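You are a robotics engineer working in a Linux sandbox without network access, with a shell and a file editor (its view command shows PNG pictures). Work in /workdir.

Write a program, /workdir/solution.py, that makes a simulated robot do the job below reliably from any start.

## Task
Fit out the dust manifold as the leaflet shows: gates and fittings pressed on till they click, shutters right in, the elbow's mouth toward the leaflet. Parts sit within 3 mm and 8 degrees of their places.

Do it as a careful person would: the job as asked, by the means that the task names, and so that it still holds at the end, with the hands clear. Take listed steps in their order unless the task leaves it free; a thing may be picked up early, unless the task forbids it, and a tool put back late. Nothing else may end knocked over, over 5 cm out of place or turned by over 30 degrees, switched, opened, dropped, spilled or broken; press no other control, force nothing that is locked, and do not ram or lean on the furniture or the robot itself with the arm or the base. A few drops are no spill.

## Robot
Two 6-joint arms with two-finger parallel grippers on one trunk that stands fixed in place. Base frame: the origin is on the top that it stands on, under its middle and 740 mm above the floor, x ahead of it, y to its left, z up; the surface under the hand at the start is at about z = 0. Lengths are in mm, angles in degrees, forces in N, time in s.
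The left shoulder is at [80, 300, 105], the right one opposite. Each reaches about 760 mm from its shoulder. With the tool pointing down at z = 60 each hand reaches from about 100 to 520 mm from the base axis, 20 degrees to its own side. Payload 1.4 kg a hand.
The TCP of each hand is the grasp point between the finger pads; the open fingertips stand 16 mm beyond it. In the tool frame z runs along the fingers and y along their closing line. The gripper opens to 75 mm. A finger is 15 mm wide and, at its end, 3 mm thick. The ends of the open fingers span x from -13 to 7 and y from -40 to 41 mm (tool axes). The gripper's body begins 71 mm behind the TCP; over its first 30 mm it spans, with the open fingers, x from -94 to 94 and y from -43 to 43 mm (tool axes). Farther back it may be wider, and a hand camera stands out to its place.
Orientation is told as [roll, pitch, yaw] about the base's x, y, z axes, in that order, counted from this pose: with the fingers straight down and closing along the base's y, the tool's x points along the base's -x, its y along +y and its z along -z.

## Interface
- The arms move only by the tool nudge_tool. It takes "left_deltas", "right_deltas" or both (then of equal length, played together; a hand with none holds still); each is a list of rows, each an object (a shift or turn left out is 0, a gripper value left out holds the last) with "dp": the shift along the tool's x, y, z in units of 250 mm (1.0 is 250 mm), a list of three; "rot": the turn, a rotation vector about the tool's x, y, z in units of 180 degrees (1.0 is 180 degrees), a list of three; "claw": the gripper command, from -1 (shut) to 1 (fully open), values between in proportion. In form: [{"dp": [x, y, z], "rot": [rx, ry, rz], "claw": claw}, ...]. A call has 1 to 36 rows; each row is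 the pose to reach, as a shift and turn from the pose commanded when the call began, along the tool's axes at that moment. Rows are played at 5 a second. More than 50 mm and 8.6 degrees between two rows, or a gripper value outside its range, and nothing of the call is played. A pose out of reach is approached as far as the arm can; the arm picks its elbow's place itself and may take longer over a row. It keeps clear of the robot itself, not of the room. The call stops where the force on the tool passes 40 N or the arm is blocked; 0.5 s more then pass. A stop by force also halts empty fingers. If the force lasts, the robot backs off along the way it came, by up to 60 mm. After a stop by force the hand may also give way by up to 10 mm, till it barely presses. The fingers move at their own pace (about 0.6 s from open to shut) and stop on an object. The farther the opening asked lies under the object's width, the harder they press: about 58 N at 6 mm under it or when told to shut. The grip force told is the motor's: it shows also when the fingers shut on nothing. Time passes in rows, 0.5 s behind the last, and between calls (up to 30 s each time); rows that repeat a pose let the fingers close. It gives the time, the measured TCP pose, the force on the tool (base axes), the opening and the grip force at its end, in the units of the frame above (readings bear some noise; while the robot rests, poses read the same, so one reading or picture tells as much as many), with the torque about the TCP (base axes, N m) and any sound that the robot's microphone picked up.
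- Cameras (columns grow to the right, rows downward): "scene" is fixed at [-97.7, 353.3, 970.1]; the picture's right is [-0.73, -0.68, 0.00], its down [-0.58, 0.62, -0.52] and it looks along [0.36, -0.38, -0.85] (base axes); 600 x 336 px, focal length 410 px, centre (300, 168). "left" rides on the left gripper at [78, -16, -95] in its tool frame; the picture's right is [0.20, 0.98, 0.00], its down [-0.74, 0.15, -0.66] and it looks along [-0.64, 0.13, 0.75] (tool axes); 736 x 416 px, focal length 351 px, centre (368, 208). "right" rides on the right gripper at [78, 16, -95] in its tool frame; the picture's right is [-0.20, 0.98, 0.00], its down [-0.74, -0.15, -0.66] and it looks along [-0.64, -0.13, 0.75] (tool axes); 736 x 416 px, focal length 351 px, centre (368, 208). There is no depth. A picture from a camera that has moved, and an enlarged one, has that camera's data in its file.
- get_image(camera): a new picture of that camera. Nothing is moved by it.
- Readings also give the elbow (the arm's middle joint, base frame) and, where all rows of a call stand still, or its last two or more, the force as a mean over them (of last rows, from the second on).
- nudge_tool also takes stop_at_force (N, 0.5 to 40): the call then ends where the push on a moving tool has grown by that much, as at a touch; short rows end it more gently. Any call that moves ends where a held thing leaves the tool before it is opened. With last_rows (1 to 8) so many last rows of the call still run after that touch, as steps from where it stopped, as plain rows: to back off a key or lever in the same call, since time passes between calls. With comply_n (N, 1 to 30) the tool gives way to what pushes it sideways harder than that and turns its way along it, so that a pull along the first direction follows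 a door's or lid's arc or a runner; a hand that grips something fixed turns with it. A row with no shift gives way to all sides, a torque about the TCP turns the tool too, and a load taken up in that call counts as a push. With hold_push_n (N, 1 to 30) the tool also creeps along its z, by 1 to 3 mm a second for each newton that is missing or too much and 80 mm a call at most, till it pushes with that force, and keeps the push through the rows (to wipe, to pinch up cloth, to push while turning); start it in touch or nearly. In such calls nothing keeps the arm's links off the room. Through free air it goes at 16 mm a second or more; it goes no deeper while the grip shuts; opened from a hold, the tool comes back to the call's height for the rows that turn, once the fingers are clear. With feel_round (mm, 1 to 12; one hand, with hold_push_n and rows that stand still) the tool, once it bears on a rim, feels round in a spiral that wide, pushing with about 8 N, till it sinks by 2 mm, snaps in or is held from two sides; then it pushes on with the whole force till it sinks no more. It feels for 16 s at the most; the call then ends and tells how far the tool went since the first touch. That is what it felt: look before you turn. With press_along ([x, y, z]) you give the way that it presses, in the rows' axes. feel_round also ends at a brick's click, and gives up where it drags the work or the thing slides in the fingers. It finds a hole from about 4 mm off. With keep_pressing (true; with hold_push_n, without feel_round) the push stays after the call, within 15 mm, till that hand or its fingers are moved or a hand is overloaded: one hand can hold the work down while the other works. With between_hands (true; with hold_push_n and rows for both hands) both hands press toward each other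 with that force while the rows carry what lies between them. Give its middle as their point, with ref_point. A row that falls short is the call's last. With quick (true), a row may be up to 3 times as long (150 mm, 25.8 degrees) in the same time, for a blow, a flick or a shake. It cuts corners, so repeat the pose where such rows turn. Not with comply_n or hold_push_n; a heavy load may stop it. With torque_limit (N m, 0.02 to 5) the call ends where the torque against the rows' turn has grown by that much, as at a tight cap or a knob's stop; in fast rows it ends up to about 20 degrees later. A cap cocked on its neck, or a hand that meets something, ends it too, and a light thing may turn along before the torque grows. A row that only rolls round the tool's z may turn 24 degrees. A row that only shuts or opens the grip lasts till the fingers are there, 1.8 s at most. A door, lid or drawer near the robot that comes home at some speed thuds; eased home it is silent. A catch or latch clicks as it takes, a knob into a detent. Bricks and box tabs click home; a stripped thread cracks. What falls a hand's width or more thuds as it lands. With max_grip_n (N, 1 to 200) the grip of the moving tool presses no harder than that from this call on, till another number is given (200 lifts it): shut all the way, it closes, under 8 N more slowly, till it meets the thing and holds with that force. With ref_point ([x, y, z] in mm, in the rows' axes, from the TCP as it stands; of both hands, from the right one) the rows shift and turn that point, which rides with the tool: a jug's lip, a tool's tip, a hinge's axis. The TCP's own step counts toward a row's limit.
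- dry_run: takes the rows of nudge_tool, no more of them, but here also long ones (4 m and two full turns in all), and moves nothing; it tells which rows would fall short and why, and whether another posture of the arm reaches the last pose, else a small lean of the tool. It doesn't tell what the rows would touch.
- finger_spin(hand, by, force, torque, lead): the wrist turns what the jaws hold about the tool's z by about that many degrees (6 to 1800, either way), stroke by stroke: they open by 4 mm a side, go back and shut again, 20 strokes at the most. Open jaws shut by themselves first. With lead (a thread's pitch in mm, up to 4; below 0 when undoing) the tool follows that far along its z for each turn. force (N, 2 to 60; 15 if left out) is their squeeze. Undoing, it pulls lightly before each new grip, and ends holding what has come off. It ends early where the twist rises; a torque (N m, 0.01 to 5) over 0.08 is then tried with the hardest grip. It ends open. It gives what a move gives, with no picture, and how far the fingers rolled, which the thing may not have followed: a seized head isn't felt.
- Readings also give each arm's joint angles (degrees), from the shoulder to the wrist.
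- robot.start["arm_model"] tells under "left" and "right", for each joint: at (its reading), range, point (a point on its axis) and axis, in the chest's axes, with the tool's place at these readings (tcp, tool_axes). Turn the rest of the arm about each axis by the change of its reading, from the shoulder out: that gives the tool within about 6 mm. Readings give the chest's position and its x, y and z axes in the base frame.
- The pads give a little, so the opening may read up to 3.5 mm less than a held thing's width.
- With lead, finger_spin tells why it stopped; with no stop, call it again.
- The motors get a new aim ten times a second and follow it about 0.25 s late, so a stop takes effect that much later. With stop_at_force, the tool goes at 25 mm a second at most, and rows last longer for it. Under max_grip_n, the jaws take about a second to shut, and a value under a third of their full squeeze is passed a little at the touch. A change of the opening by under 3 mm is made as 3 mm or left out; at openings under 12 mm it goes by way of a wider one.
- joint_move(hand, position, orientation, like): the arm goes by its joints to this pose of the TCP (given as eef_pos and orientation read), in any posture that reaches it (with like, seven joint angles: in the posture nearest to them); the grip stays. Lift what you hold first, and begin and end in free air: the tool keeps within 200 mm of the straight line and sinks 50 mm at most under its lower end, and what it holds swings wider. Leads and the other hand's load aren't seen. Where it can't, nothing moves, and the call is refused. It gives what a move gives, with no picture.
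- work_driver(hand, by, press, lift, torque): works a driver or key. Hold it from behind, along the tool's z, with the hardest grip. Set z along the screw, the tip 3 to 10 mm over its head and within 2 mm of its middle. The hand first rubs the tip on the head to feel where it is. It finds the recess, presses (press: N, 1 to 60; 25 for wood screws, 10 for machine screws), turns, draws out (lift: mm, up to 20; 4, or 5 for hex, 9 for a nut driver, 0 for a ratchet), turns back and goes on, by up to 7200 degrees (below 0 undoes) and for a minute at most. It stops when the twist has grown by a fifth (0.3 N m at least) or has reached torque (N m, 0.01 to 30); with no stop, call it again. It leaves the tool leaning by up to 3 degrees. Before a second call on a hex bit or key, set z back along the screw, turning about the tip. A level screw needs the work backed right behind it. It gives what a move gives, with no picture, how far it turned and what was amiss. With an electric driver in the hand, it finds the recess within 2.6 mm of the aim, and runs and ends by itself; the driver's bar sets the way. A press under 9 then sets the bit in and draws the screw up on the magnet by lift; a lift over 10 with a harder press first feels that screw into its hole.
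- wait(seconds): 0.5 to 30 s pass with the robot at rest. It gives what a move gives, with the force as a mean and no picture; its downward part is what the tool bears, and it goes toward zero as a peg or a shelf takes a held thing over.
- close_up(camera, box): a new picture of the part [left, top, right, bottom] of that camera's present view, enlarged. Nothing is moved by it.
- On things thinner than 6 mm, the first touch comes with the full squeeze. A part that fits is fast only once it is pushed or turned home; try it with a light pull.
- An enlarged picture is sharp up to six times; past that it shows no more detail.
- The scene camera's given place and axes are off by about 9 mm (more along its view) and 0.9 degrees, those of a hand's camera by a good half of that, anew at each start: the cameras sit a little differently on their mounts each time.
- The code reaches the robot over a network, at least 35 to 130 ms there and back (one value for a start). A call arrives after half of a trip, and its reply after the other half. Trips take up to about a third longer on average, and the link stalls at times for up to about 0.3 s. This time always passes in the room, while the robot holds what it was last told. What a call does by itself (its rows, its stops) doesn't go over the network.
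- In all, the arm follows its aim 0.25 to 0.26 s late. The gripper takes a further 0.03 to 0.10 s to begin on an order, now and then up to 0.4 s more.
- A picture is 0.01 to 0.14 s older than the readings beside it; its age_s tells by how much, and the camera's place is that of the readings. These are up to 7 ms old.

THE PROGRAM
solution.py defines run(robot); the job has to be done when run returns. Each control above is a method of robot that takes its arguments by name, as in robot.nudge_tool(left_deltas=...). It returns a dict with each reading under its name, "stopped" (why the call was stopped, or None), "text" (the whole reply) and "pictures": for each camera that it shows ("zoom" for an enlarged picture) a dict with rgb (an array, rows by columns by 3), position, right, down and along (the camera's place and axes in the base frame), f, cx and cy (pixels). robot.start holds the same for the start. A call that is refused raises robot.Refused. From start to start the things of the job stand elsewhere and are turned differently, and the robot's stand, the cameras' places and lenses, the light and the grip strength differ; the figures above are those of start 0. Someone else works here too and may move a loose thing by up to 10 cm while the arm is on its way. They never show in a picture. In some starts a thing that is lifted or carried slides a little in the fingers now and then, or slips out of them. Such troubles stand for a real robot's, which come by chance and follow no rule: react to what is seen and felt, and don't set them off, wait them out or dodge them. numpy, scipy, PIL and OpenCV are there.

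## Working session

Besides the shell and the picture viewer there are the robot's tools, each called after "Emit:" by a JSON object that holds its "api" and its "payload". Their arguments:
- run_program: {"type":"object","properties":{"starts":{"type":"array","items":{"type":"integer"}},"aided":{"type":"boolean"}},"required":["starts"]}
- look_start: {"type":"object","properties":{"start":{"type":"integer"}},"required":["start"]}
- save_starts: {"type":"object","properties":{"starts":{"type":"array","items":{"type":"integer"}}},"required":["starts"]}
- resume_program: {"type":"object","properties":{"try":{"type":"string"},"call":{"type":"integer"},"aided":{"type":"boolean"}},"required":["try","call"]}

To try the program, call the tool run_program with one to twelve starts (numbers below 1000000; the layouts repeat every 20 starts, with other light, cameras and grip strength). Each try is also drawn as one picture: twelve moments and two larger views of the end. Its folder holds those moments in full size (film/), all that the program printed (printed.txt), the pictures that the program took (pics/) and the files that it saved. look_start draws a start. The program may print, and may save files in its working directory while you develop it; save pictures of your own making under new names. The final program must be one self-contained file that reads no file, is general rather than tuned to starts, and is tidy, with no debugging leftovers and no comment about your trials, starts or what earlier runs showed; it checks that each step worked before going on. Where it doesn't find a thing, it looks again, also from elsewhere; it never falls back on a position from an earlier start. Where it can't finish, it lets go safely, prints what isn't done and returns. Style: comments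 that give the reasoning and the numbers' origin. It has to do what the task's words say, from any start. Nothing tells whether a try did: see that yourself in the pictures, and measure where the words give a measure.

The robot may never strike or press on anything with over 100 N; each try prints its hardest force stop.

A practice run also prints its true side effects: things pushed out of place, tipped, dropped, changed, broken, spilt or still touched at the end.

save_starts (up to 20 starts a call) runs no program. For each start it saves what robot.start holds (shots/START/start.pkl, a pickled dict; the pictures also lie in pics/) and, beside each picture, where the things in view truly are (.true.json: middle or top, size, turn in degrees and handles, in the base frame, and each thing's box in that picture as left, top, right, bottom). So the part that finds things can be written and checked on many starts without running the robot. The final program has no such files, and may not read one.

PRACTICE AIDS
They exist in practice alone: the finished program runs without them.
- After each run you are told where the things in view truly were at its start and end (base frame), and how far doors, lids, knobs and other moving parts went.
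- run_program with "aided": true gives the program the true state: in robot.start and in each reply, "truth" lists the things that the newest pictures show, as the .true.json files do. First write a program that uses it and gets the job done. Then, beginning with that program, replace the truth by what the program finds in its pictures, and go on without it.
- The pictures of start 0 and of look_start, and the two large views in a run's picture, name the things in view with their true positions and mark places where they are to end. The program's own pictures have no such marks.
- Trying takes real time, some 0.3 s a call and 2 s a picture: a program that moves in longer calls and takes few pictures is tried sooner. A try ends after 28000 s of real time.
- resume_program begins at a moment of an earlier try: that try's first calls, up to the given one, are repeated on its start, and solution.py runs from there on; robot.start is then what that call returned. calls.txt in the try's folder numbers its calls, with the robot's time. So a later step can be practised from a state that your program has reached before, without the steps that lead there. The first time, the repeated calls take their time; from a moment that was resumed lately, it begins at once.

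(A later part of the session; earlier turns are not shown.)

Emit:
{"api": "run_program", "payload": {"starts": [1,2,3,4,5,6], "aided": true}}

```text
start 1: the program ran to its end; ended at 1381 s after 745 calls; force stops 0; side effects: none; picture: runs/018_start1/film.png
truly, at the start (base frame, mm): gate shutter middle [271.0, 31.0, 10.0], turned -110.0 degrees; gate shutter middle [265.0, -89.0, 10.0], turned -77.0 degrees; gate shutter middle [244.0, 349.0, 10.0], turned 33.0 degrees; gate shutter middle [323.0, -339.0, 10.0], turned -58.0 degrees; red blast gate middle [345.0, -177.0, 25.0], turned -157.0 degrees; black elbow middle [522.0, 278.0, 23.0], turned 101.0 degrees; yellow blast gate middle [366.0, -13.0, 25.0], turned -94.0 degrees; grey reducer middle [484.0, -423.0, 21.0], turned 38.0 degrees; green blast gate middle [245.0, -192.0, 25.0], turned 126.0 degrees; ribbed hose cuff middle [231.0, 238.0, 27.0], turned -167.0 degrees; blue blast gate middle [357.0, 170.0, 25.0], turned 168.0 degrees; blanking cap middle [267.0, -489.0, 12.0], turned -75.0 degrees; pointed infill middle [380.0, -546.0, 10.0], turned 0.0 degrees; pointed infill middle [500.0, -546.0, 10.0], turned 0.0 degrees; under bar middle [438.0, -596.0, 10.0], turned 0.0 degrees; leaflet middle [656.0, -70.0, 133.0], turned -89.0 degrees
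truly, at the end (base frame, mm): gate shutter middle [458.0, -185.0, 88.0], turned -89.0 degrees; gate shutter middle [458.0, -95.0, 88.0], turned -90.0 degrees; gate shutter middle [458.0, 85.0, 88.0], turned -91.0 degrees; red blast gate middle [470.0, 85.0, 82.0], turned -90.0 degrees; black elbow middle [480.0, 85.0, 126.0], turned -91.0 degrees; yellow blast gate middle [470.0, -5.0, 82.0], turned -90.0 degrees; grey reducer middle [470.0, -5.0, 120.0], turned 89.0 degrees; green blast gate middle [470.0, -95.0, 82.0], turned -90.0 degrees; ribbed hose cuff middle [470.0, -95.0, 116.0], turned 146.0 degrees; blue blast gate middle [470.0, -185.0, 82.0], turned -90.0 degrees; blanking cap middle [470.0, -185.0, 101.0], turned 13.0 degrees; pointed infill middle [380.0, -546.0, 10.0], turned 0.0 degrees; model slat middle [346.0, 609.0, 5.0], turned 0.0 degrees; halved infill middle [265.0, -630.0, 10.0], turned -90.0 degrees; under bar middle [438.0, -596.0, 10.0], turned 0.0 degrees; pointed infill middle [500.0, -546.0, 10.0], turned 0.0 degrees
[267] Setback: the steel shutter is not where it was.
[296] Setback: the seat of the steel shutter cannot be made out.
[575] Setback: the grey reducer is not where it was.
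done [] 745 1380.6 1114 105

start 2: the program crashed; ended at 835 s after 436 calls; force stops 0; side effects: none; picture: runs/018_start2/film.png
truly, at the start (base frame, mm): gate shutter middle [242.0, 118.0, 10.0], turned 2.0 degrees; gate shutter middle [226.0, -28.0, 10.0], turned -87.0 degrees; gate shutter middle [311.0, 427.0, 10.0], turned -84.0 degrees; gate shutter middle [260.0, -316.0, 10.0], turned -178.0 degrees; black elbow middle [428.0, 340.0, 23.0], turned -41.0 degrees; yellow blast gate middle [363.0, 97.0, 25.0], turned 45.0 degrees; grey reducer middle [452.0, -198.0, 21.0], turned 11.0 degrees; green blast gate middle [353.0, -173.0, 25.0], turned 113.0 degrees; ribbed hose cuff middle [522.0, 438.0, 27.0], turned 92.0 degrees; blue blast gate middle [255.0, 249.0, 25.0], turned -132.0 degrees; blanking cap middle [503.0, -345.0, 12.0], turned 126.0 degrees; pointed infill middle [380.0, -446.0, 10.0], turned 0.0 degrees; pointed infill middle [500.0, -446.0, 10.0], turned 0.0 degrees; under bar middle [438.0, -496.0, 10.0], turned 0.0 degrees; under bar middle [438.0, -540.0, 10.0], turned 0.0 degrees; halved infill middle [265.0, -530.0, 10.0], turned -90.0 degrees
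truly, at the end (base frame, mm): gate shutter middle [286.0, -84.0, 10.0], turned 45.0 degrees; gate shutter middle [458.0, 185.0, 88.0], turned -90.0 degrees; gate shutter middle [310.0, 429.0, 10.0], turned -85.0 degrees; gate shutter middle [260.0, -316.0, 10.0], turned -178.0 degrees; red blast gate middle [470.0, 185.0, 82.0], turned -90.0 degrees; black elbow middle [428.0, 340.0, 23.0], turned -41.0 degrees; yellow blast gate middle [470.0, 95.0, 82.0], turned -89.0 degrees; grey reducer middle [452.0, -198.0, 21.0], turned 11.0 degrees; green blast gate middle [470.0, 5.0, 82.0], turned -90.0 degrees; ribbed hose cuff middle [522.0, 438.0, 27.0], turned 92.0 degrees; blue blast gate middle [470.0, -85.0, 82.0], turned -90.0 degrees; blanking cap middle [503.0, -345.0, 12.0], turned 126.0 degrees; pointed infill middle [380.0, -446.0, 10.0], turned 0.0 degrees; halved infill middle [265.0, -530.0, 10.0], turned -90.0 degrees; model slat middle [346.0, 709.0, 5.0], turned 0.0 degrees; under bar middle [438.0, -496.0, 10.0], turned 0.0 degrees
[360] Setback: the fingers missed the steel shutter.
  [362] heard: thud
[425] Setback: the seat of the steel shutter cannot be made out.
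  [434] left hand out of reach, approached as far as the arm can: row 3 (row 3: the arm would meet the robot's body; short by 6.0 mm and 0.0 degrees)
[434] Setback: the left arm was stopped: left hand out of reach, approached as far as the arm can.
  [435] left hand out of reach, approached as far as the arm can: row 1 (row 1: the arm would meet the robot's body; short by 17.0 mm and 0.0 degrees)
Traceback (most recent call last):
  File "solution.py", line 1885, in run
    work(W, stages)
    ~~~~^^^^^^^^^^^
  File "solution.py", line 1788, in work
    worker.recover(arm)
    ~~~~~~~~~~~~~~^^^^^
  File "solution.py", line 1744, in recover
    arm.regain(step + 25 * UP * (arm.way_out is None))
    ~~~~~~~~~~^^^^^^^^^^^^^^^^^^^^^^^^^^^^^^^^^^^^^^^^
  File "solution.py", line 881, in regain
    self.anchor(self.q)
    ~~~~~~~~~~~^^^^^^^^
  File "solution.py", line 872, in anchor
    reply = self.robot.joint_move(hand=self.name, position=T[:3, 3].tolist(), orientation=angles.tolist())
  File "solution.py", line 1816, in call
    r = fn(**kw); s.put(name, kw, r)
Refused: it found no way there; nothing moved

start 3: the program ran to its end; ended at 785 s after 419 calls; force stops 0; side effects: none; picture: runs/018_start3/film.png
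truly, at the start (base frame, mm): gate shutter middle [262.0, 51.0, 10.0], turned 79.0 degrees; gate shutter middle [192.0, -36.0, 10.0], turned -81.0 degrees; gate shutter middle [238.0, 305.0, 10.0], turned -42.0 degrees; gate shutter middle [266.0, -397.0, 10.0], turned 62.0 degrees; red blast gate middle [279.0, -148.0, 25.0], turned 48.0 degrees; black elbow middle [465.0, 301.0, 23.0], turned 60.0 degrees; yellow blast gate middle [290.0, 148.0, 25.0], turned -117.0 degrees; grey reducer middle [531.0, -282.0, 21.0], turned 125.0 degrees; green blast gate middle [215.0, -250.0, 25.0], turned 139.0 degrees; ribbed hose cuff middle [330.0, 297.0, 27.0], turned -117.0 degrees; blue blast gate middle [154.0, 183.0, 25.0], turned 117.0 degrees; blanking cap middle [417.0, -376.0, 12.0], turned 44.0 degrees; pointed infill middle [450.0, -496.0, 10.0], turned 0.0 degrees; pointed infill middle [330.0, -496.0, 10.0], turned 0.0 degrees; under bar middle [388.0, -546.0, 10.0], turned 0.0 degrees; under bar middle [388.0, -590.0, 10.0], turned 0.0 degrees
truly, at the end (base frame, mm): gate shutter middle [408.0, 135.0, 88.0], turned -90.0 degrees; gate shutter middle [241.0, 300.0, 10.0], turned -40.0 degrees; gate shutter middle [266.0, -397.0, 10.0], turned 62.0 degrees; red blast gate middle [420.0, 135.0, 82.0], turned -90.0 degrees; black elbow middle [465.0, 301.0, 23.0], turned 60.0 degrees; yellow blast gate middle [420.0, 45.0, 82.0], turned -90.0 degrees; grey reducer middle [531.0, -282.0, 21.0], turned 125.0 degrees; green blast gate middle [420.0, -45.0, 82.0], turned -90.0 degrees; ribbed hose cuff middle [330.0, 297.0, 27.0], turned -117.0 degrees; blue blast gate middle [420.0, -135.0, 82.0], turned -90.0 degrees; blanking cap middle [417.0, -376.0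, 12.0], turned 44.0 degrees; pointed infill middle [330.0, -496.0, 10.0], turned 0.0 degrees; under bar middle [388.0, -546.0, 10.0], turned 0.0 degrees; pointed infill middle [450.0, -496.0, 10.0], turned 0.0 degrees; halved infill middle [215.0, -580.0, 10.0], turned -90.0 degrees; under bar middle [388.0, -590.0, 10.0], turned 0.0 degrees
[383] Setback: the seat of the steel shutter cannot be made out.
[391] Setback: the left arm cannot reach along a straight line.
[392] Setback: the left arm cannot reach along a straight line.
[393] Setback: the left arm cannot reach along a straight line.
[394] Setback: the left arm cannot reach along a straight line.
[395] Setback: the left arm cannot reach along a straight line.
[396] Setback: the left arm cannot reach along a straight line.
[397] Setback: the left arm cannot reach along a straight line.
[398] Setback: the left arm cannot reach along a straight line.
[399] Setback: the left arm cannot reach along a straight line.
[400] Setback: the left arm cannot reach along a straight line.
[401] Setback: the left arm cannot reach along a straight line.
[402] Setback: the left arm cannot reach along a straight line.
[403] Setback: the left arm cannot reach along a straight line.
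[404] Setback: the left arm cannot reach along a straight line.
[405] Setback: the left arm cannot reach along a straight line.
[406] Setback: the left arm cannot reach along a straight line.
[407] Setback: the left arm cannot reach along a straight line.
[408] Setback: the left arm cannot reach along a straight line.
[409] Setback: the left arm cannot reach along a straight line.
[410] Setback: the left arm cannot reach along a straight line.
[411] Setback: the left arm cannot reach along a straight line.
[412] Setback: the left arm cannot reach along a straight line.
[413] Setback: the left arm cannot reach along a straight line.
[414] Setback: the left arm cannot reach along a straight line.
[415] Setback: the left arm cannot reach along a straight line.
[416] Setback: the left arm cannot reach along a straight line.
[417] Setback: the left arm cannot reach along a straight line.
done ['steel shutter', 'steel shutter', 'steel shutter', 'black elbow', 'grey reducer', 'orange cuff', 'white cap'] 419 785.1 653 70

start 4: the program ran to its end; ended at 2091 s after 1145 calls; force stops 0; side effects: gate fitting2 is still touched; picture: runs/018_start4/film.png
truly, at the start (base frame, mm): gate shutter middle [260.0, 61.0, 10.0], turned -73.0 degrees; gate shutter middle [188.0, -59.0, 10.0], turned -101.0 degrees; gate shutter middle [164.0, 224.0, 10.0], turned 10.0 degrees; gate shutter middle [161.0, -239.0, 10.0], turned -101.0 degrees; red blast gate middle [319.0, -25.0, 25.0], turned 175.0 degrees; black elbow middle [391.0, 367.0, 23.0], turned 27.0 degrees; yellow blast gate middle [277.0, 199.0, 25.0], turned 124.0 degrees; grey reducer middle [318.0, -321.0, 21.0], turned -166.0 degrees; green blast gate middle [298.0, -143.0, 25.0],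 turned -110.0 degrees; ribbed hose cuff middle [282.0, 310.0, 27.0], turned 62.0 degrees; blue blast gate middle [404.0, 260.0, 25.0], turned 156.0 degrees; blanking cap middle [411.0, -395.0, 12.0], turned -84.0 degrees; pointed infill middle [450.0, -496.0, 10.0], turned 0.0 degrees; pointed infill middle [330.0, -496.0, 10.0], turned 0.0 degrees; under bar middle [388.0, -546.0, 10.0], turned 0.0 degrees; under bar middle [388.0, -590.0, 10.0], turned 0.0 degrees
truly, at the end (base frame, mm): gate shutter middle [408.0, -135.0, 88.0], turned -90.0 degrees; gate shutter middle [408.0, 135.0, 88.0], turned -90.0 degrees; gate shutter middle [408.0, -45.0, 88.0], turned -90.0 degrees; gate shutter middle [360.0, 39.0, 39.0], turned -87.0 degrees; red blast gate middle [420.0, 135.0, 82.0], turned -90.0 degrees; black elbow middle [391.0, 367.0, 23.0], turned 27.0 degrees; yellow blast gate middle [379.0, 41.0, 95.0], turned -87.0 degrees; grey reducer middle [301.0, -411.0, 286.0], turned 6.0 degrees; green blast gate middle [420.0, -45.0, 82.0], turned -90.0 degrees; ribbed hose cuff middle [420.0, -45.0, 116.0], turned 79.0 degrees; blue blast gate middle [420.0, -135.0, 82.0], turned -90.0 degrees; blanking cap middle [420.0, -135.0, 101.0], turned -96.0 degrees; pointed infill middle [330.0, -496.0, 10.0], turned 0.0 degrees; under bar middle [388.0, -546.0, 10.0], turned 0.0 degrees; pointed infill middle [450.0, -496.0, 10.0], turned 0.0 degrees; halved infill middle [215.0, -580.0, 10.0], turned -90.0 degrees
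[132] Setback: the red gate is not where it was.
[472] Setback: the seat of the steel shutter cannot be made out.
  [522] heard: pop
[644] Setback: the seat of the grey reducer cannot be made out.
[669] Setback: the seat of the grey reducer cannot be made out.
[695] Setback: the seat of the grey reducer cannot be made out.
[720] Setback: the seat of the grey reducer cannot be made out.
[747] Setback: the seat of the grey reducer cannot be made out.
[772] Setback: the seat of the grey reducer cannot be made out.
[801] Setback: the seat of the grey reducer cannot be made out.
[832] Setback: the seat of the grey reducer cannot be made out.
[858] Setback: the seat of the grey reducer cannot be made out.
[885] Setback: the seat of the grey reducer cannot be made out.
[910] Setback: the seat of the grey reducer cannot be made out.
[939] Setback: the seat of the grey reducer cannot be made out.
[967] Setback: the seat of the grey reducer cannot be made out.
[994] Setback: the seat of the grey reducer cannot be made out.
[1019] Setback: the seat of the grey reducer cannot be made out.
[1050] Setback: the seat of the grey reducer cannot be made out.
[1084] Setback: the seat of the grey reducer cannot be made out.
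[1114] Setback: the seat of the grey reducer cannot be made out.
[1142] Setback: the seat of the grey reducer cannot be made out.
done ['black elbow', 'grey reducer'] 1145 2090.7 1683 176

start 5: the program ran to its end; ended at 1472 s after 752 calls; force stops 0; side effects: none; picture: runs/018_start5/film.png
truly, at the start (base frame, mm): gate shutter middle [178.0, 68.0, 10.0], turned -89.0 degrees; gate shutter middle [168.0, -83.0, 10.0], turned -79.0 degrees; gate shutter middle [257.0, 385.0, 10.0], turned -95.0 degrees; gate shutter middle [6.0, -153.0, 10.0], turned -143.0 degrees; red blast gate middle [281.0, -65.0, 25.0], turned 127.0 degrees; black elbow middle [567.0, 355.0, 23.0], turned 100.0 degrees; yellow blast gate middle [275.0, 95.0, 25.0], turned 72.0 degrees; grey reducer middle [498.0, -214.0, 21.0], turned 36.0 degrees; green blast gate middle [228.0, -167.0, 25.0], turned 177.0 degrees; ribbed hose cuff middle [129.0, 140.0, 27.0], turned 171.0 degrees; blue blast gate middle [274.0, 242.0, 25.0], turned -170.0 degrees; blanking cap middle [277.0, -423.0, 12.0], turned 111.0 degrees; pointed infill middle [400.0, -496.0, 10.0], turned 0.0 degrees; pointed infill middle [280.0, -496.0, 10.0], turned 0.0 degrees; leaflet middle [552.0, 55.0, 133.0], turned -90.0 degrees; under bar middle [338.0, -546.0, 10.0], turned 0.0 degrees
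truly, at the end (base frame, mm): gate shutter middle [358.0, -135.0, 88.0], turned -90.0 degrees; gate shutter middle [358.0, 135.0, 88.0], turned -90.0 degrees; gate shutter middle [358.0, 45.0, 88.0], turned -90.0 degrees; red blast gate middle [370.0, 135.0, 82.0], turned -90.0 degrees; black elbow middle [380.0, 135.0, 126.0], turned -90.0 degrees; yellow blast gate middle [370.0, 45.0, 82.0], turned -90.0 degrees; grey reducer middle [370.0, 45.0, 120.0], turned 102.0 degrees; green blast gate middle [370.0, -45.0, 82.0], turned -90.0 degrees; ribbed hose cuff middle [370.0, -45.0, 116.0], turned 128.0 degrees; blue blast gate middle [370.0, -135.0, 82.0], turned -90.0 degrees; blanking cap middle [370.0, -135.0, 101.0], turned 101.0 degrees; pointed infill middle [280.0, -496.0, 10.0], turned 0.0 degrees; under bar middle [338.0, -546.0, 10.0], turned 0.0 degrees; pointed infill middle [400.0, -496.0, 10.0], turned 0.0 degrees; under bar middle [338.0, -590.0, 10.0], turned 0.0 degrees; halved infill middle [165.0, -580.0, 10.0], turned -90.0 degrees
[127] Setback: the blue gate is not where it was.
done [] 752 1472.2 1160 102

start 6: the program ran to its end; ended at 1045 s after 540 calls; force stops 0; side effects: gate shutter3 is still touched; picture: runs/018_start6/film.png
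truly, at the start (base frame, mm): gate shutter middle [327.0, 78.0, 10.0], turned -96.0 degrees; gate shutter middle [213.0, -21.0, 10.0], turned 178.0 degrees; gate shutter middle [311.0, 442.0, 10.0], turned 25.0 degrees; gate shutter middle [274.0, -219.0, 10.0], turned -152.0 degrees; red blast gate middle [325.0, -18.0, 25.0], turned 153.0 degrees; black elbow middle [585.0, 467.0, 23.0], turned -129.0 degrees; yellow blast gate middle [337.0, 238.0, 25.0], turned -101.0 degrees; grey reducer middle [499.0, -384.0, 21.0], turned -177.0 degrees; green blast gate middle [439.0, -208.0, 25.0], turned -63.0 degrees; ribbed hose cuff middle [188.0, 198.0, 27.0], turned -54.0 degrees; blue blast gate middle [449.0, 322.0, 25.0], turned -42.0 degrees; blanking cap middle [550.0, -250.0, 12.0], turned -4.0 degrees; pointed infill middle [380.0, -446.0, 10.0], turned 0.0 degrees; pointed infill middle [500.0, -446.0, 10.0], turned 0.0 degrees; under bar middle [438.0, -496.0, 10.0], turned 0.0 degrees; under bar middle [438.0, -540.0, 10.0], turned 0.0 degrees
truly, at the end (base frame, mm): gate shutter middle [458.0, -85.0, 88.0], turned -90.0 degrees; gate shutter middle [458.0, 185.0, 88.0], turned -89.0 degrees; gate shutter middle [346.0, 405.0, 275.0], turned -69.0 degrees; gate shutter middle [454.0, 95.0, 88.0], turned -90.0 degrees; red blast gate middle [470.0, 185.0, 82.0], turned -90.0 degrees; black elbow middle [585.0, 467.0, 23.0], turned -129.0 degrees; yellow blast gate middle [470.0, 95.0, 82.0], turned -90.0 degrees; grey reducer middle [499.0, -384.0, 21.0], turned -177.0 degrees; green blast gate middle [470.0, 5.0, 82.0], turned -90.0 degrees; ribbed hose cuff middle [188.0, 198.0, 27.0], turned -54.0 degrees; blue blast gate middle [470.0, -85.0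, 82.0], turned -90.0 degrees; blanking cap middle [550.0, -250.0, 12.0], turned -4.0 degrees; pointed infill middle [380.0, -446.0, 10.0], turned 0.0 degrees; under bar middle [438.0, -496.0, 10.0], turned 0.0 degrees; under bar middle [438.0, -540.0, 10.0], turned 0.0 degrees; pointed infill middle [500.0, -446.0, 10.0], turned 0.0 degrees
-1.16] at [ 24.72 -17.06  86.01  71.37  -1.42   2.76]
  [435] big lag [ 3.21 -2.38  2.69 -2.13 -3.42 -0.94] at [ 24.72 -17.06  86.01  71.37  -1.42   2.76]
  [436] big lag [ 2.07  0.15  2.99 -2.17 -3.08 -1.67] at [  45.65    2.08  106.22   68.87  -20.78 -108.88]
  [439] big lag [ 0.61  0.26  2.87 -2.48 -3.21 -1.09] at [  41.87   10.08  113.4    60.16  -21.58 -108.88]
  [442] big lag [ 0.47  0.49  2.68 -2.42 -3.32 -0.41] at [  41.2    11.39  116.26   56.96  -22.13 -105.01]
  [444] big lag [ 0.42  0.83  2.33 -2.1  -3.2  -0.3 ] at [  41.44   11.89  117.03   57.02  -22.9  -105.01]
  [446] big lag [ 0.49  0.68  2.49 -2.19 -3.39 -0.3 ] at [  41.44   12.28  116.97   57.29  -23.67 -105.01]
[450] Setback: the fingers missed the steel shutter.
  [454] big lag [ 3.13  1.53  2.48  1.89 -2.11 -2.71] at [107.27 -19.75 128.97  80.78 -55.72  73.82]
  [455] big lag [ 2.78  2.37  2.46  1.47  0.29 -3.9 ] at [107.27 -18.54 128.97  80.78 -51.42  71.91]
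  [457] big lag [ 2.79  2.36  2.45  1.46  0.24 -3.88] at [107.27 -18.54 128.97  80.78 -51.42  71.91]
  [464] big lag [ 1.12  0.23  2.64 -3.09 -2.92 -0.77] at [ 15.38  11.39 119.51  55.5   26.64 103.95]
  [466] big lag [ 1.35  0.2   2.87 -3.35 -3.19 -0.72] at [ 15.47  11.39 119.79  55.    26.64 103.88]
[537] Setback: the steel shutter does not go into its seat.
[537] Setback: the left arm finds no way.
[537] Setback: the left arm finds no way.
[537] Setback: the left arm finds no way.
[537] Setback: the left arm finds no way.
[537] Setback: the left arm finds no way.
[537] Setback: the left arm finds no way.
[537] Setback: the left arm finds no way.
[537] Setback: the left arm finds no way.
[537] Setback: the left arm finds no way.
[537] Setback: the left arm finds no way.
[537] Setback: the left arm finds no way.
[537] Setback: the left arm finds no way.
[537] Setback: the left arm finds no way.
[537] Setback: the left arm finds no way.
[537] Setback: the left arm finds no way.
[537] Setback: the left arm finds no way.
[537] Setback: the left arm finds no way.
[537] Setback: the left arm finds no way.
[537] Setback: the left arm finds no way.
[537] Setback: the left arm finds no way.
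[537] Setback: the left arm finds no way.
[537] Setback: the left arm finds no way.
[537] Setback: the left arm finds no way.
[537] Setback: the left arm finds no way.
[537] Setback: the left arm finds no way.
[537] Setback: the left arm finds no way.
done ['steel shutter', 'black elbow', 'grey reducer', 'orange cuff', 'white cap'] 540 1044.6 862 72
```

```bash
cd /workdir && ls && wc -l s/*.py d/*.py && cat build.sh && ls runs | tail -20
```

```text
__pycache__
build.sh
d
dl.py
dump.py
ed.py
exp
lib.py
mont.py
pics
res.py
runs
s
sh.py
shots
solution.py
src
start0
tmp
   186 s/10_geometry.py
    83 s/20_mesh.py
    64 s/30_gripper.py
   156 s/35_things.py
   145 s/40_vision.py
    66 s/45_manifold.py
   101 s/47_parts.py
   284 s/50_arm.py
   161 s/60_table.py
   187 s/70_scout.py
   127 s/80_plan.py
   196 s/85_work.py
    42 s/90_run.py
     2 d/blob.py
    73 d/dev.py
    21 d/dry.py
     0 d/fake.py
    32 d/fric.py
    16 d/full.py
    13 d/go.py
    17 d/survey.py
  1972 total
#!/bin/bash
# usage: build.sh [dev files...]   (no args: final build)
cd /workdir
cat s/*.py > solution.py
for f in "$@"; do cat d/$f.py >> solution.py; done
python3 -m py_compile solution.py && wc solution.py
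013_start3
013_start4
013_start5
013_start6
013_start7
013_start8
013_start9
014_start1
015_start1
016_start1
017_start1
017_start2
017_start3
017_start4
018_start1
018_start2
018_start3
018_start4
018_start5
018_start6
```

```bash
cd /workdir && cat s/00*.py s/10_geometry.py s/20_mesh.py s/30_gripper.py 2>/dev/null
```

```text
import itertools

import cv2
import numpy as np
from scipy.optimize import least_squares
from scipy.spatial.transform import Rotation


# ---------------------------------------------------------------------------------------------
# Poses: 4 x 4 matrices (or stacks of them), in mm and degrees.

def turn(axis, degrees):
    a = np.radians(degrees)
    T = np.tile(np.eye(4), np.shape(a) + (1, 1))
    i, j = (axis + 1) % 3, (axis + 2) % 3
    T[..., i, i], T[..., i, j], T[..., j, i], T[..., j, j] = np.cos(a), -np.sin(a), np.sin(a), np.cos(a)
    return T


def rx(degrees):
    return turn(0, degrees)


def ry(degrees):
    return turn(1, degrees)


def rz(degrees):
    return turn(2, degrees)


def shift(x, y, z):
    T = np.tile(np.eye(4), np.broadcast(x, y, z).shape + (1, 1))
    T[..., 0, 3], T[..., 1, 3], T[..., 2, 3] = x, y, z
    return T


def inv(T):
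    I = np.zeros_like(T)
    I[..., :3, :3] = np.swapaxes(T[..., :3, :3], -1, -2)
    I[..., :3, 3:] = -I[..., :3, :3] @ T[..., :3, 3:]
    I[..., 3, 3] = 1
    return I


def apply(T, points):
    points = np.asarray(points, float)
    if points.ndim == 1:
        return T[..., :3, :3] @ points + T[..., :3, 3]
    return points @ np.swapaxes(T[..., :3, :3], -1, -2) + T[..., None, :3, 3]


def norm(v):
    return np.linalg.norm(v, axis=-1)


def unit(v):
    return v / np.maximum(norm(v), 1e-9)[..., None]


def dot(a, b):
    return np.einsum('...i,...i->...', a, b)


def rotvec(T):
    return Rotation.from_matrix(T[..., :3, :3]).as_rotvec(degrees=True)


def twist(change, pivot):
    """The motion that turns by the rotation vector change[3:] about the pivot and shifts by change[:3]."""
    T = np.eye(4)
    T[:3, :3] = Rotation.from_rotvec(change[3:], degrees=True).as_matrix()
    T[:3, 3] = pivot + change[:3] - T[:3, :3] @ pivot
    return T


def between(A, B, point=(0, 0, 0)):
    """How a point of pose A shifts, and how A turns, on the way to pose B."""
    return np.r_[apply(B, point) - apply(A, point), rotvec(B @ inv(A))]


def heading(v):
    return np.degrees(np.arctan2(v[..., 1], v[..., 0]))


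def wrapped(degrees):
    return (degrees + 180) % 360 - 180


# ---------------------------------------------------------------------------------------------
# Solids, for keeping clear of things: (frame, half sizes in x, y, z, rounding about z).

def box(x0, x1, y0, y1, z0, z1):
    return shift((x0 + x1) / 2, (y0 + y1) / 2, (z0 + z1) / 2), ((x1 - x0) / 2, (y1 - y0) / 2, (z1 - z0) / 2, 0)


def drum(radius, z0, z1):
    return shift(0, 0, (z0 + z1) / 2), (0, 0, (z1 - z0) / 2, radius)


def placed(T, solids):
    return [(T @ frame, size) for frame, size in solids]


def clearance(solids, balls):
    """The gap between each ball (x, y, z, radius) and the nearest solid; gaps over 60 mm are told as 60."""
    flat = balls.reshape(-1, 4)
    gap = np.full(len(flat), 60.0)
    for frame, (a, b, c, rounding) in solids:
        near = np.flatnonzero(norm(flat[:, :3] - frame[:3, 3]) - flat[:, 3] < 60 + np.hypot(np.hypot(a, b) + rounding, c))
        if len(near):
            p = np.abs((flat[near, :3] - frame[:3, 3]) @ frame[:3, :3]) - (a, b, c)
            out = np.maximum(p, 0)
            side = np.hypot(out[:, 0], out[:, 1]) + np.minimum(np.maximum(p[:, 0], p[:, 1]), 0) - rounding
            d = np.hypot(np.maximum(side, 0), out[:, 2]) + np.minimum(np.maximum(side, p[:, 2]), 0)
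            gap[near] = np.minimum(gap[near], d - flat[near, 3])
    return gap.reshape(balls.shape[:-1])


def screened(solids, eye, points):
    """Which lines of sight pass through one of the solids, each taken as a box."""
    hit = np.zeros(np.broadcast(eye[..., 0], points[..., 0]).shape, bool)
    for frame, (a, b, c, rounding) in solids:
        half = np.array([a + 0.9 * rounding, b + 0.9 * rounding, c])
        start, way = (eye - frame[:3, 3]) @ frame[:3, :3], (points - eye) @ frame[:3, :3] + 1e-9
        t0, t1 = (-half - start) / way, (half - start) / way
        hit |= np.maximum(np.minimum(t0, t1).max(-1), 0) < np.minimum(np.maximum(t0, t1).min(-1), 1)
    return hit


def carried(T, balls):
    points = apply(T, balls[:, :3])
    return np.concatenate([points, np.broadcast_to(balls[:, 3:], points.shape[:-1] + (1,))], axis=-1)


# ---------------------------------------------------------------------------------------------
# The arms' links. Lengths and ranges are those of robot.start["arm_model"]; side is 1 for the
# left arm and -1 for the right, and the six angles count the same way on both.

DOWN = np.diag([-1.0, 1.0, -1.0, 1.0])          # the tool pointing straight down
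JOINT_AXES = (2, 1, 1, 1, 0, 2)
LOWEST = np.array([-148.0, -88, 36, -88, -88, -118])     # the elbow is kept well short of straight
HIGHEST = np.array([148.0, 118, 175, 88, 88, 118])


def links(side, q):
    """The frames behind each of the six joints, and the tool's."""
    q = np.moveaxis(np.asarray(q, float), -1, 0)
    base = shift(60, 300 * side, 105) @ rz(q[0])
    upper = base @ shift(20, 0, 0) @ ry(q[1])
    fore = upper @ shift(0, 0, 264) @ ry(q[2] - 90)
    wrist = fore @ shift(245, 0, 60) @ ry(q[3] - 90)
    knuckle = wrist @ shift(0, 0, -74) @ rx(q[4])
    hand = knuckle @ rz(q[5])
    return base, upper, fore, wrist, knuckle, hand, hand @ DOWN @ shift(44, 0, 166.3)


def tool_pose(side, q):
    return links(side, q)[-1]


def joint_angles(side, T):
    """The joint angles that put the tool at T, elbow up; NaN where it is out of reach."""
    w = apply(T, (-44, 0, -166.3)) - (60, 300 * side, 105)
    swing = heading(w)
    M = rz(-swing) @ T @ DOWN
    pitch = np.arctan2(M[..., 0, 2], M[..., 2, 2])
    r, z = np.hypot(w[..., 0], w[..., 1]) - 20 + 74 * np.sin(pitch), w[..., 2] + 74 * np.cos(pitch)
    upper, fore = 264.0, np.hypot(245, 60)
    cosine = (r * r + z * z - upper ** 2 - fore ** 2) / (2 * upper * fore)
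    bend = np.arccos(np.where(np.abs(cosine) <= 1, cosine, np.nan))
    lift = np.arctan2(r, z) - np.arctan2(fore * np.sin(bend), upper + fore * np.cos(bend))
    elbow = bend + np.arctan2(60, 245)
    rest = [lift, elbow, pitch + np.pi - lift - elbow, np.arcsin(np.clip(-M[..., 1, 2], -1, 1)),
            np.arctan2(M[..., 1, 0], M[..., 1, 1])]
    return np.stack([swing] + [np.degrees(a) for a in rest], axis=-1)


def jacobian(side, q, point):
    """Shift (mm) and turn (degrees) of a point that rides on the tool, per degree of each joint."""
    frames = links(side, q)
    axes = np.array([frame[:3, k] for frame, k in zip(frames, JOINT_AXES)])
    arms = np.array([point - frame[:3, 3] for frame in frames[:6]])
    return np.r_[np.radians(np.cross(axes, arms)).T, axes.T]


# ---------------------------------------------------------------------------------------------
# Meshes, for finding things in pictures by their edges. A skin is (corners, triangles).

def loft(rings, caps=False):
    """A skin over closed rings of equally many points; each runs anticlockwise about the way to the next."""
    rings = np.asarray(rings, float)
    count, n = rings.shape[:2]
    faces = []
    for i in range(count - 1):
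        for j in range(n):
            a, b = i * n + j, i * n + (j + 1) % n
            faces += [(a, b, b + n), (a, b + n, a + n)]
    if caps:
        last = (count - 1) * n
        faces += [(0, j + 1, j) for j in range(1, n - 1)] + [(last, last + j, last + j + 1) for j in range(1, n - 1)]
    return rings.reshape(-1, 3), np.array(faces)


def circle(radius, z, n=40):
    a = np.arange(n) * 2 * np.pi / n
    return np.c_[radius * np.cos(a), radius * np.sin(a), np.full(n, z)]


def lathe(profile, n=40):
    return loft([circle(radius, z, n) for radius, z in profile])


def block(x0, x1, y0, y1, z0, z1):
    return loft([[(x0, y0, z), (x1, y0, z), (x1, y1, z), (x0, y1, z)] for z in (z0, z1)], caps=True)


def moved(T, skin):
    return apply(T, skin[0]), skin[1]


class Mesh:
    """Triangles, which hide things, and short pieces of their edges, which show in a picture."""

    def __init__(self, *skins, piece=3.2):
        triangles, pieces = [], []
        for corners, faces in skins:
            tri = corners[faces]
            normals = np.cross(tri[:, 1] - tri[:, 0], tri[:, 2] - tri[:, 0])
            real = norm(normals) > 1e-6
            triangles.append(tri[real])
            edges = {}
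            for t, normal in zip(np.round(tri[real], 4), unit(normals[real])):
                for i in range(3):
                    edges.setdefault(tuple(sorted((tuple(t[i]), tuple(t[i - 1])))), []).append(normal)
            for ends, normals in edges.items():
                flatness = normals[0] @ normals[1] if len(normals) > 1 else -1.0
                if flatness < 0.99999:
                    a, b = np.array(ends)
                    count = int(np.ceil(norm(b - a) / piece))
                    rest = np.r_[unit(b - a), normals[0], normals[-1], flatness]
                    pieces += [np.r_[a + (b - a) * (k + 0.5) / count, rest] for k in range(count)]
        self.triangles = tri = np.concatenate(triangles)
        self.normals = np.cross(tri[:, 1] - tri[:, 0], tri[:, 2] - tri[:, 0])
        e = np.array(pieces)
        self.at, self.along, self.one_side, self.other_side = e[:, 0:3], e[:, 3:6], e[:, 6:9], e[:, 9:12]
        self.crease = e[:, 12] < 0.94           # a bend of over 20 degrees shows as a step in the shading
        self.corners = np.unique(np.round(tri.reshape(-1, 3), 3), axis=0)
        self.skin = tri.reshape(-1, 3), np.arange(3 * len(tri)).reshape(-1, 3)
        self.middle = (self.corners.min(0) + self.corners.max(0)) / 2

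    def facing(self, M):
        """The triangles that face a camera, in its frame; M is the mesh's pose in that frame."""
        tri = apply(M, self.triangles[dot(inv(M)[:3, 3] - self.triangles[:, 0], self.normals) > 0])
        return tri[tri[:, :, 2].min(1) > 5]


def covered(rays, depths, triangles):
    """Which of a camera's rays (x / z, y / z) meet a triangle nearer than the given depths."""
    if not len(triangles) or not len(rays):
        return np.zeros(len(rays), bool)
    flat = triangles[:, :, :2] / triangles[:, :, 2:]
    triangles = triangles[np.all((flat.max(1) > rays.min(0)) & (flat.min(1) < rays.max(0)), axis=1)]
    weights = np.linalg.inv(triangles[np.abs(np.linalg.det(triangles)) > 1e-3]).astype(np.float32)
    rays = np.c_[rays, np.ones(len(rays))].astype(np.float32)
    a, b, c = (rays @ weights[:, :, k].T for k in range(3))
    return np.any((np.minimum(np.minimum(a, b), c) >= 0) & ((a + b + c) * depths[:, None] > 1), axis=1)


# ---------------------------------------------------------------------------------------------
# The gripper in the tool's frame, as measured in its own and in the other hand's camera. The
# right gripper is the mirror image of the left.

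FINGER_BACK = np.array([(-63, -94), (-60, -94), (-52, -74.3), (-40, -54.7), (-25, -39.3), (-10, -24.6),
                        (5, -14.0), (16, -3.7)])        # (z, x) along the edge that is far from the camera


def finger_rings(side, opening, near):
    """Cross sections of the finger that is nearer to the camera, or of the other one."""
    base = [(-63, 24.2), (-54.5, 23.6)] if near else [(-60.5, 21.8), (-47.9, 20.8)]
    outer = np.array(base + [(-12.1, 7.1), (16, 2.7)])
    rings = []
    for z in sorted(set(outer[:, 0]) | set(FINGER_BACK[2:, 0])):
        x0, x1 = np.interp(z, *FINGER_BACK.T), np.interp(z, [-60, 16], [9.3, 7])
        y0, y1 = np.interp(z, [-52, -10], [3.7, 0]), np.interp(z, *outer.T)
        y2 = min(y1, y0 + np.interp(z, [-60, -50, 16], [21, 9, 2]))
        ring = np.array([(x0, y0, z), (x1, y0, z), (x1, y1, z), (x0, y2, z)]) + (0, opening / 2, 0)
        rings.append((ring * (1, -1, 1))[::-1] if near == (side > 0) else ring)
    return rings


def finger_skins(side, opening):
    return [loft(finger_rings(side, opening, near), caps=True) for near in (True, False)]


def gripper_skins(side, opening):
    """All of the gripper that its camera can see: the fingers, the far finger's rack and the palm."""
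    rack = sorted((side * (opening / 2 - 37), side * (opening / 2 + 26)))
    return finger_skins(side, opening) + [block(-94, 11, *rack, -72, -60), block(-90, 4, -46, 46, -100, -68)]


def gripper_balls(side, opening):
    """Points on the fingers' faces, and balls that fill the palm, the motors and the camera on its stalk."""
    balls = []
    for z in (16, 11, 5, -3, -12, -25, -40, -52, -62):
        x0 = np.interp(z, *FINGER_BACK.T)
        faces = np.interp(z, [-52, -10], [3.7, 0]), np.interp(z, [-54, -12, 16], [24, 7.1, 2.7])
        balls += [(x, s * (y + opening / 2), z, 0) for x in np.linspace(x0, 7.5, int(2 - x0 / 11))
                  for y in faces for s in (1, -1)]
    balls += [(x, y, -74, 12) for x in (-80, -55, -30, -5) for y in (-32, 0, 32)]
    balls += [(-44, 0, z, 33) for z in (-100, -135, -170)] + [(-82, 0, -100, 20)]
    balls += [(86, -18 * side, -105, 18)] + [(x, -x / 5 * side, x / 8 - 118, 10) for x in (0, 20, 40, 60)]
    return np.array(balls, float)


def arm_balls(side, q):
    """Balls that fill the arm from the middle of its upper link to the wrist's motor."""
    _, upper, fore, wrist = links(side, q)[:4]
    return np.concatenate([
        carried(upper, np.array([(0, 0, z, 45.0) for z in (110, 160, 210, 264)])),
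        carried(fore, np.array([(x, 0, 60, 42.0) for x in (20, 75, 130, 185, 245)])),
        carried(wrist, np.array([(0, 0, -40, 36.0), (62, 0, -74, 42.0), (55, 0, -30, 30.0)]))], axis=-2)


def arm_solids(side, q):
    """Solids round an arm: its foot and upper link, as wide as dry_run keeps the hand off them, and the rest."""
    _, upper, fore, wrist, _, _, tool = links(side, q)
    near = placed(shift(60, 300 * side, 0), [drum(50, 0, 140), box(-35, 40, -110, 110, 0, 66)])
    near += placed(upper, [drum(48, -45, 300)])
    far = placed(fore, [box(-35, 280, -45, 45, -35, 100)]) + placed(wrist, [box(-40, 105, -45, 45, -115, 35)])
    return near, far + placed(tool, [box(-100, 20, -62, 62, -205, 16), box(20, 105, -40, 40, -125, -85)])
```

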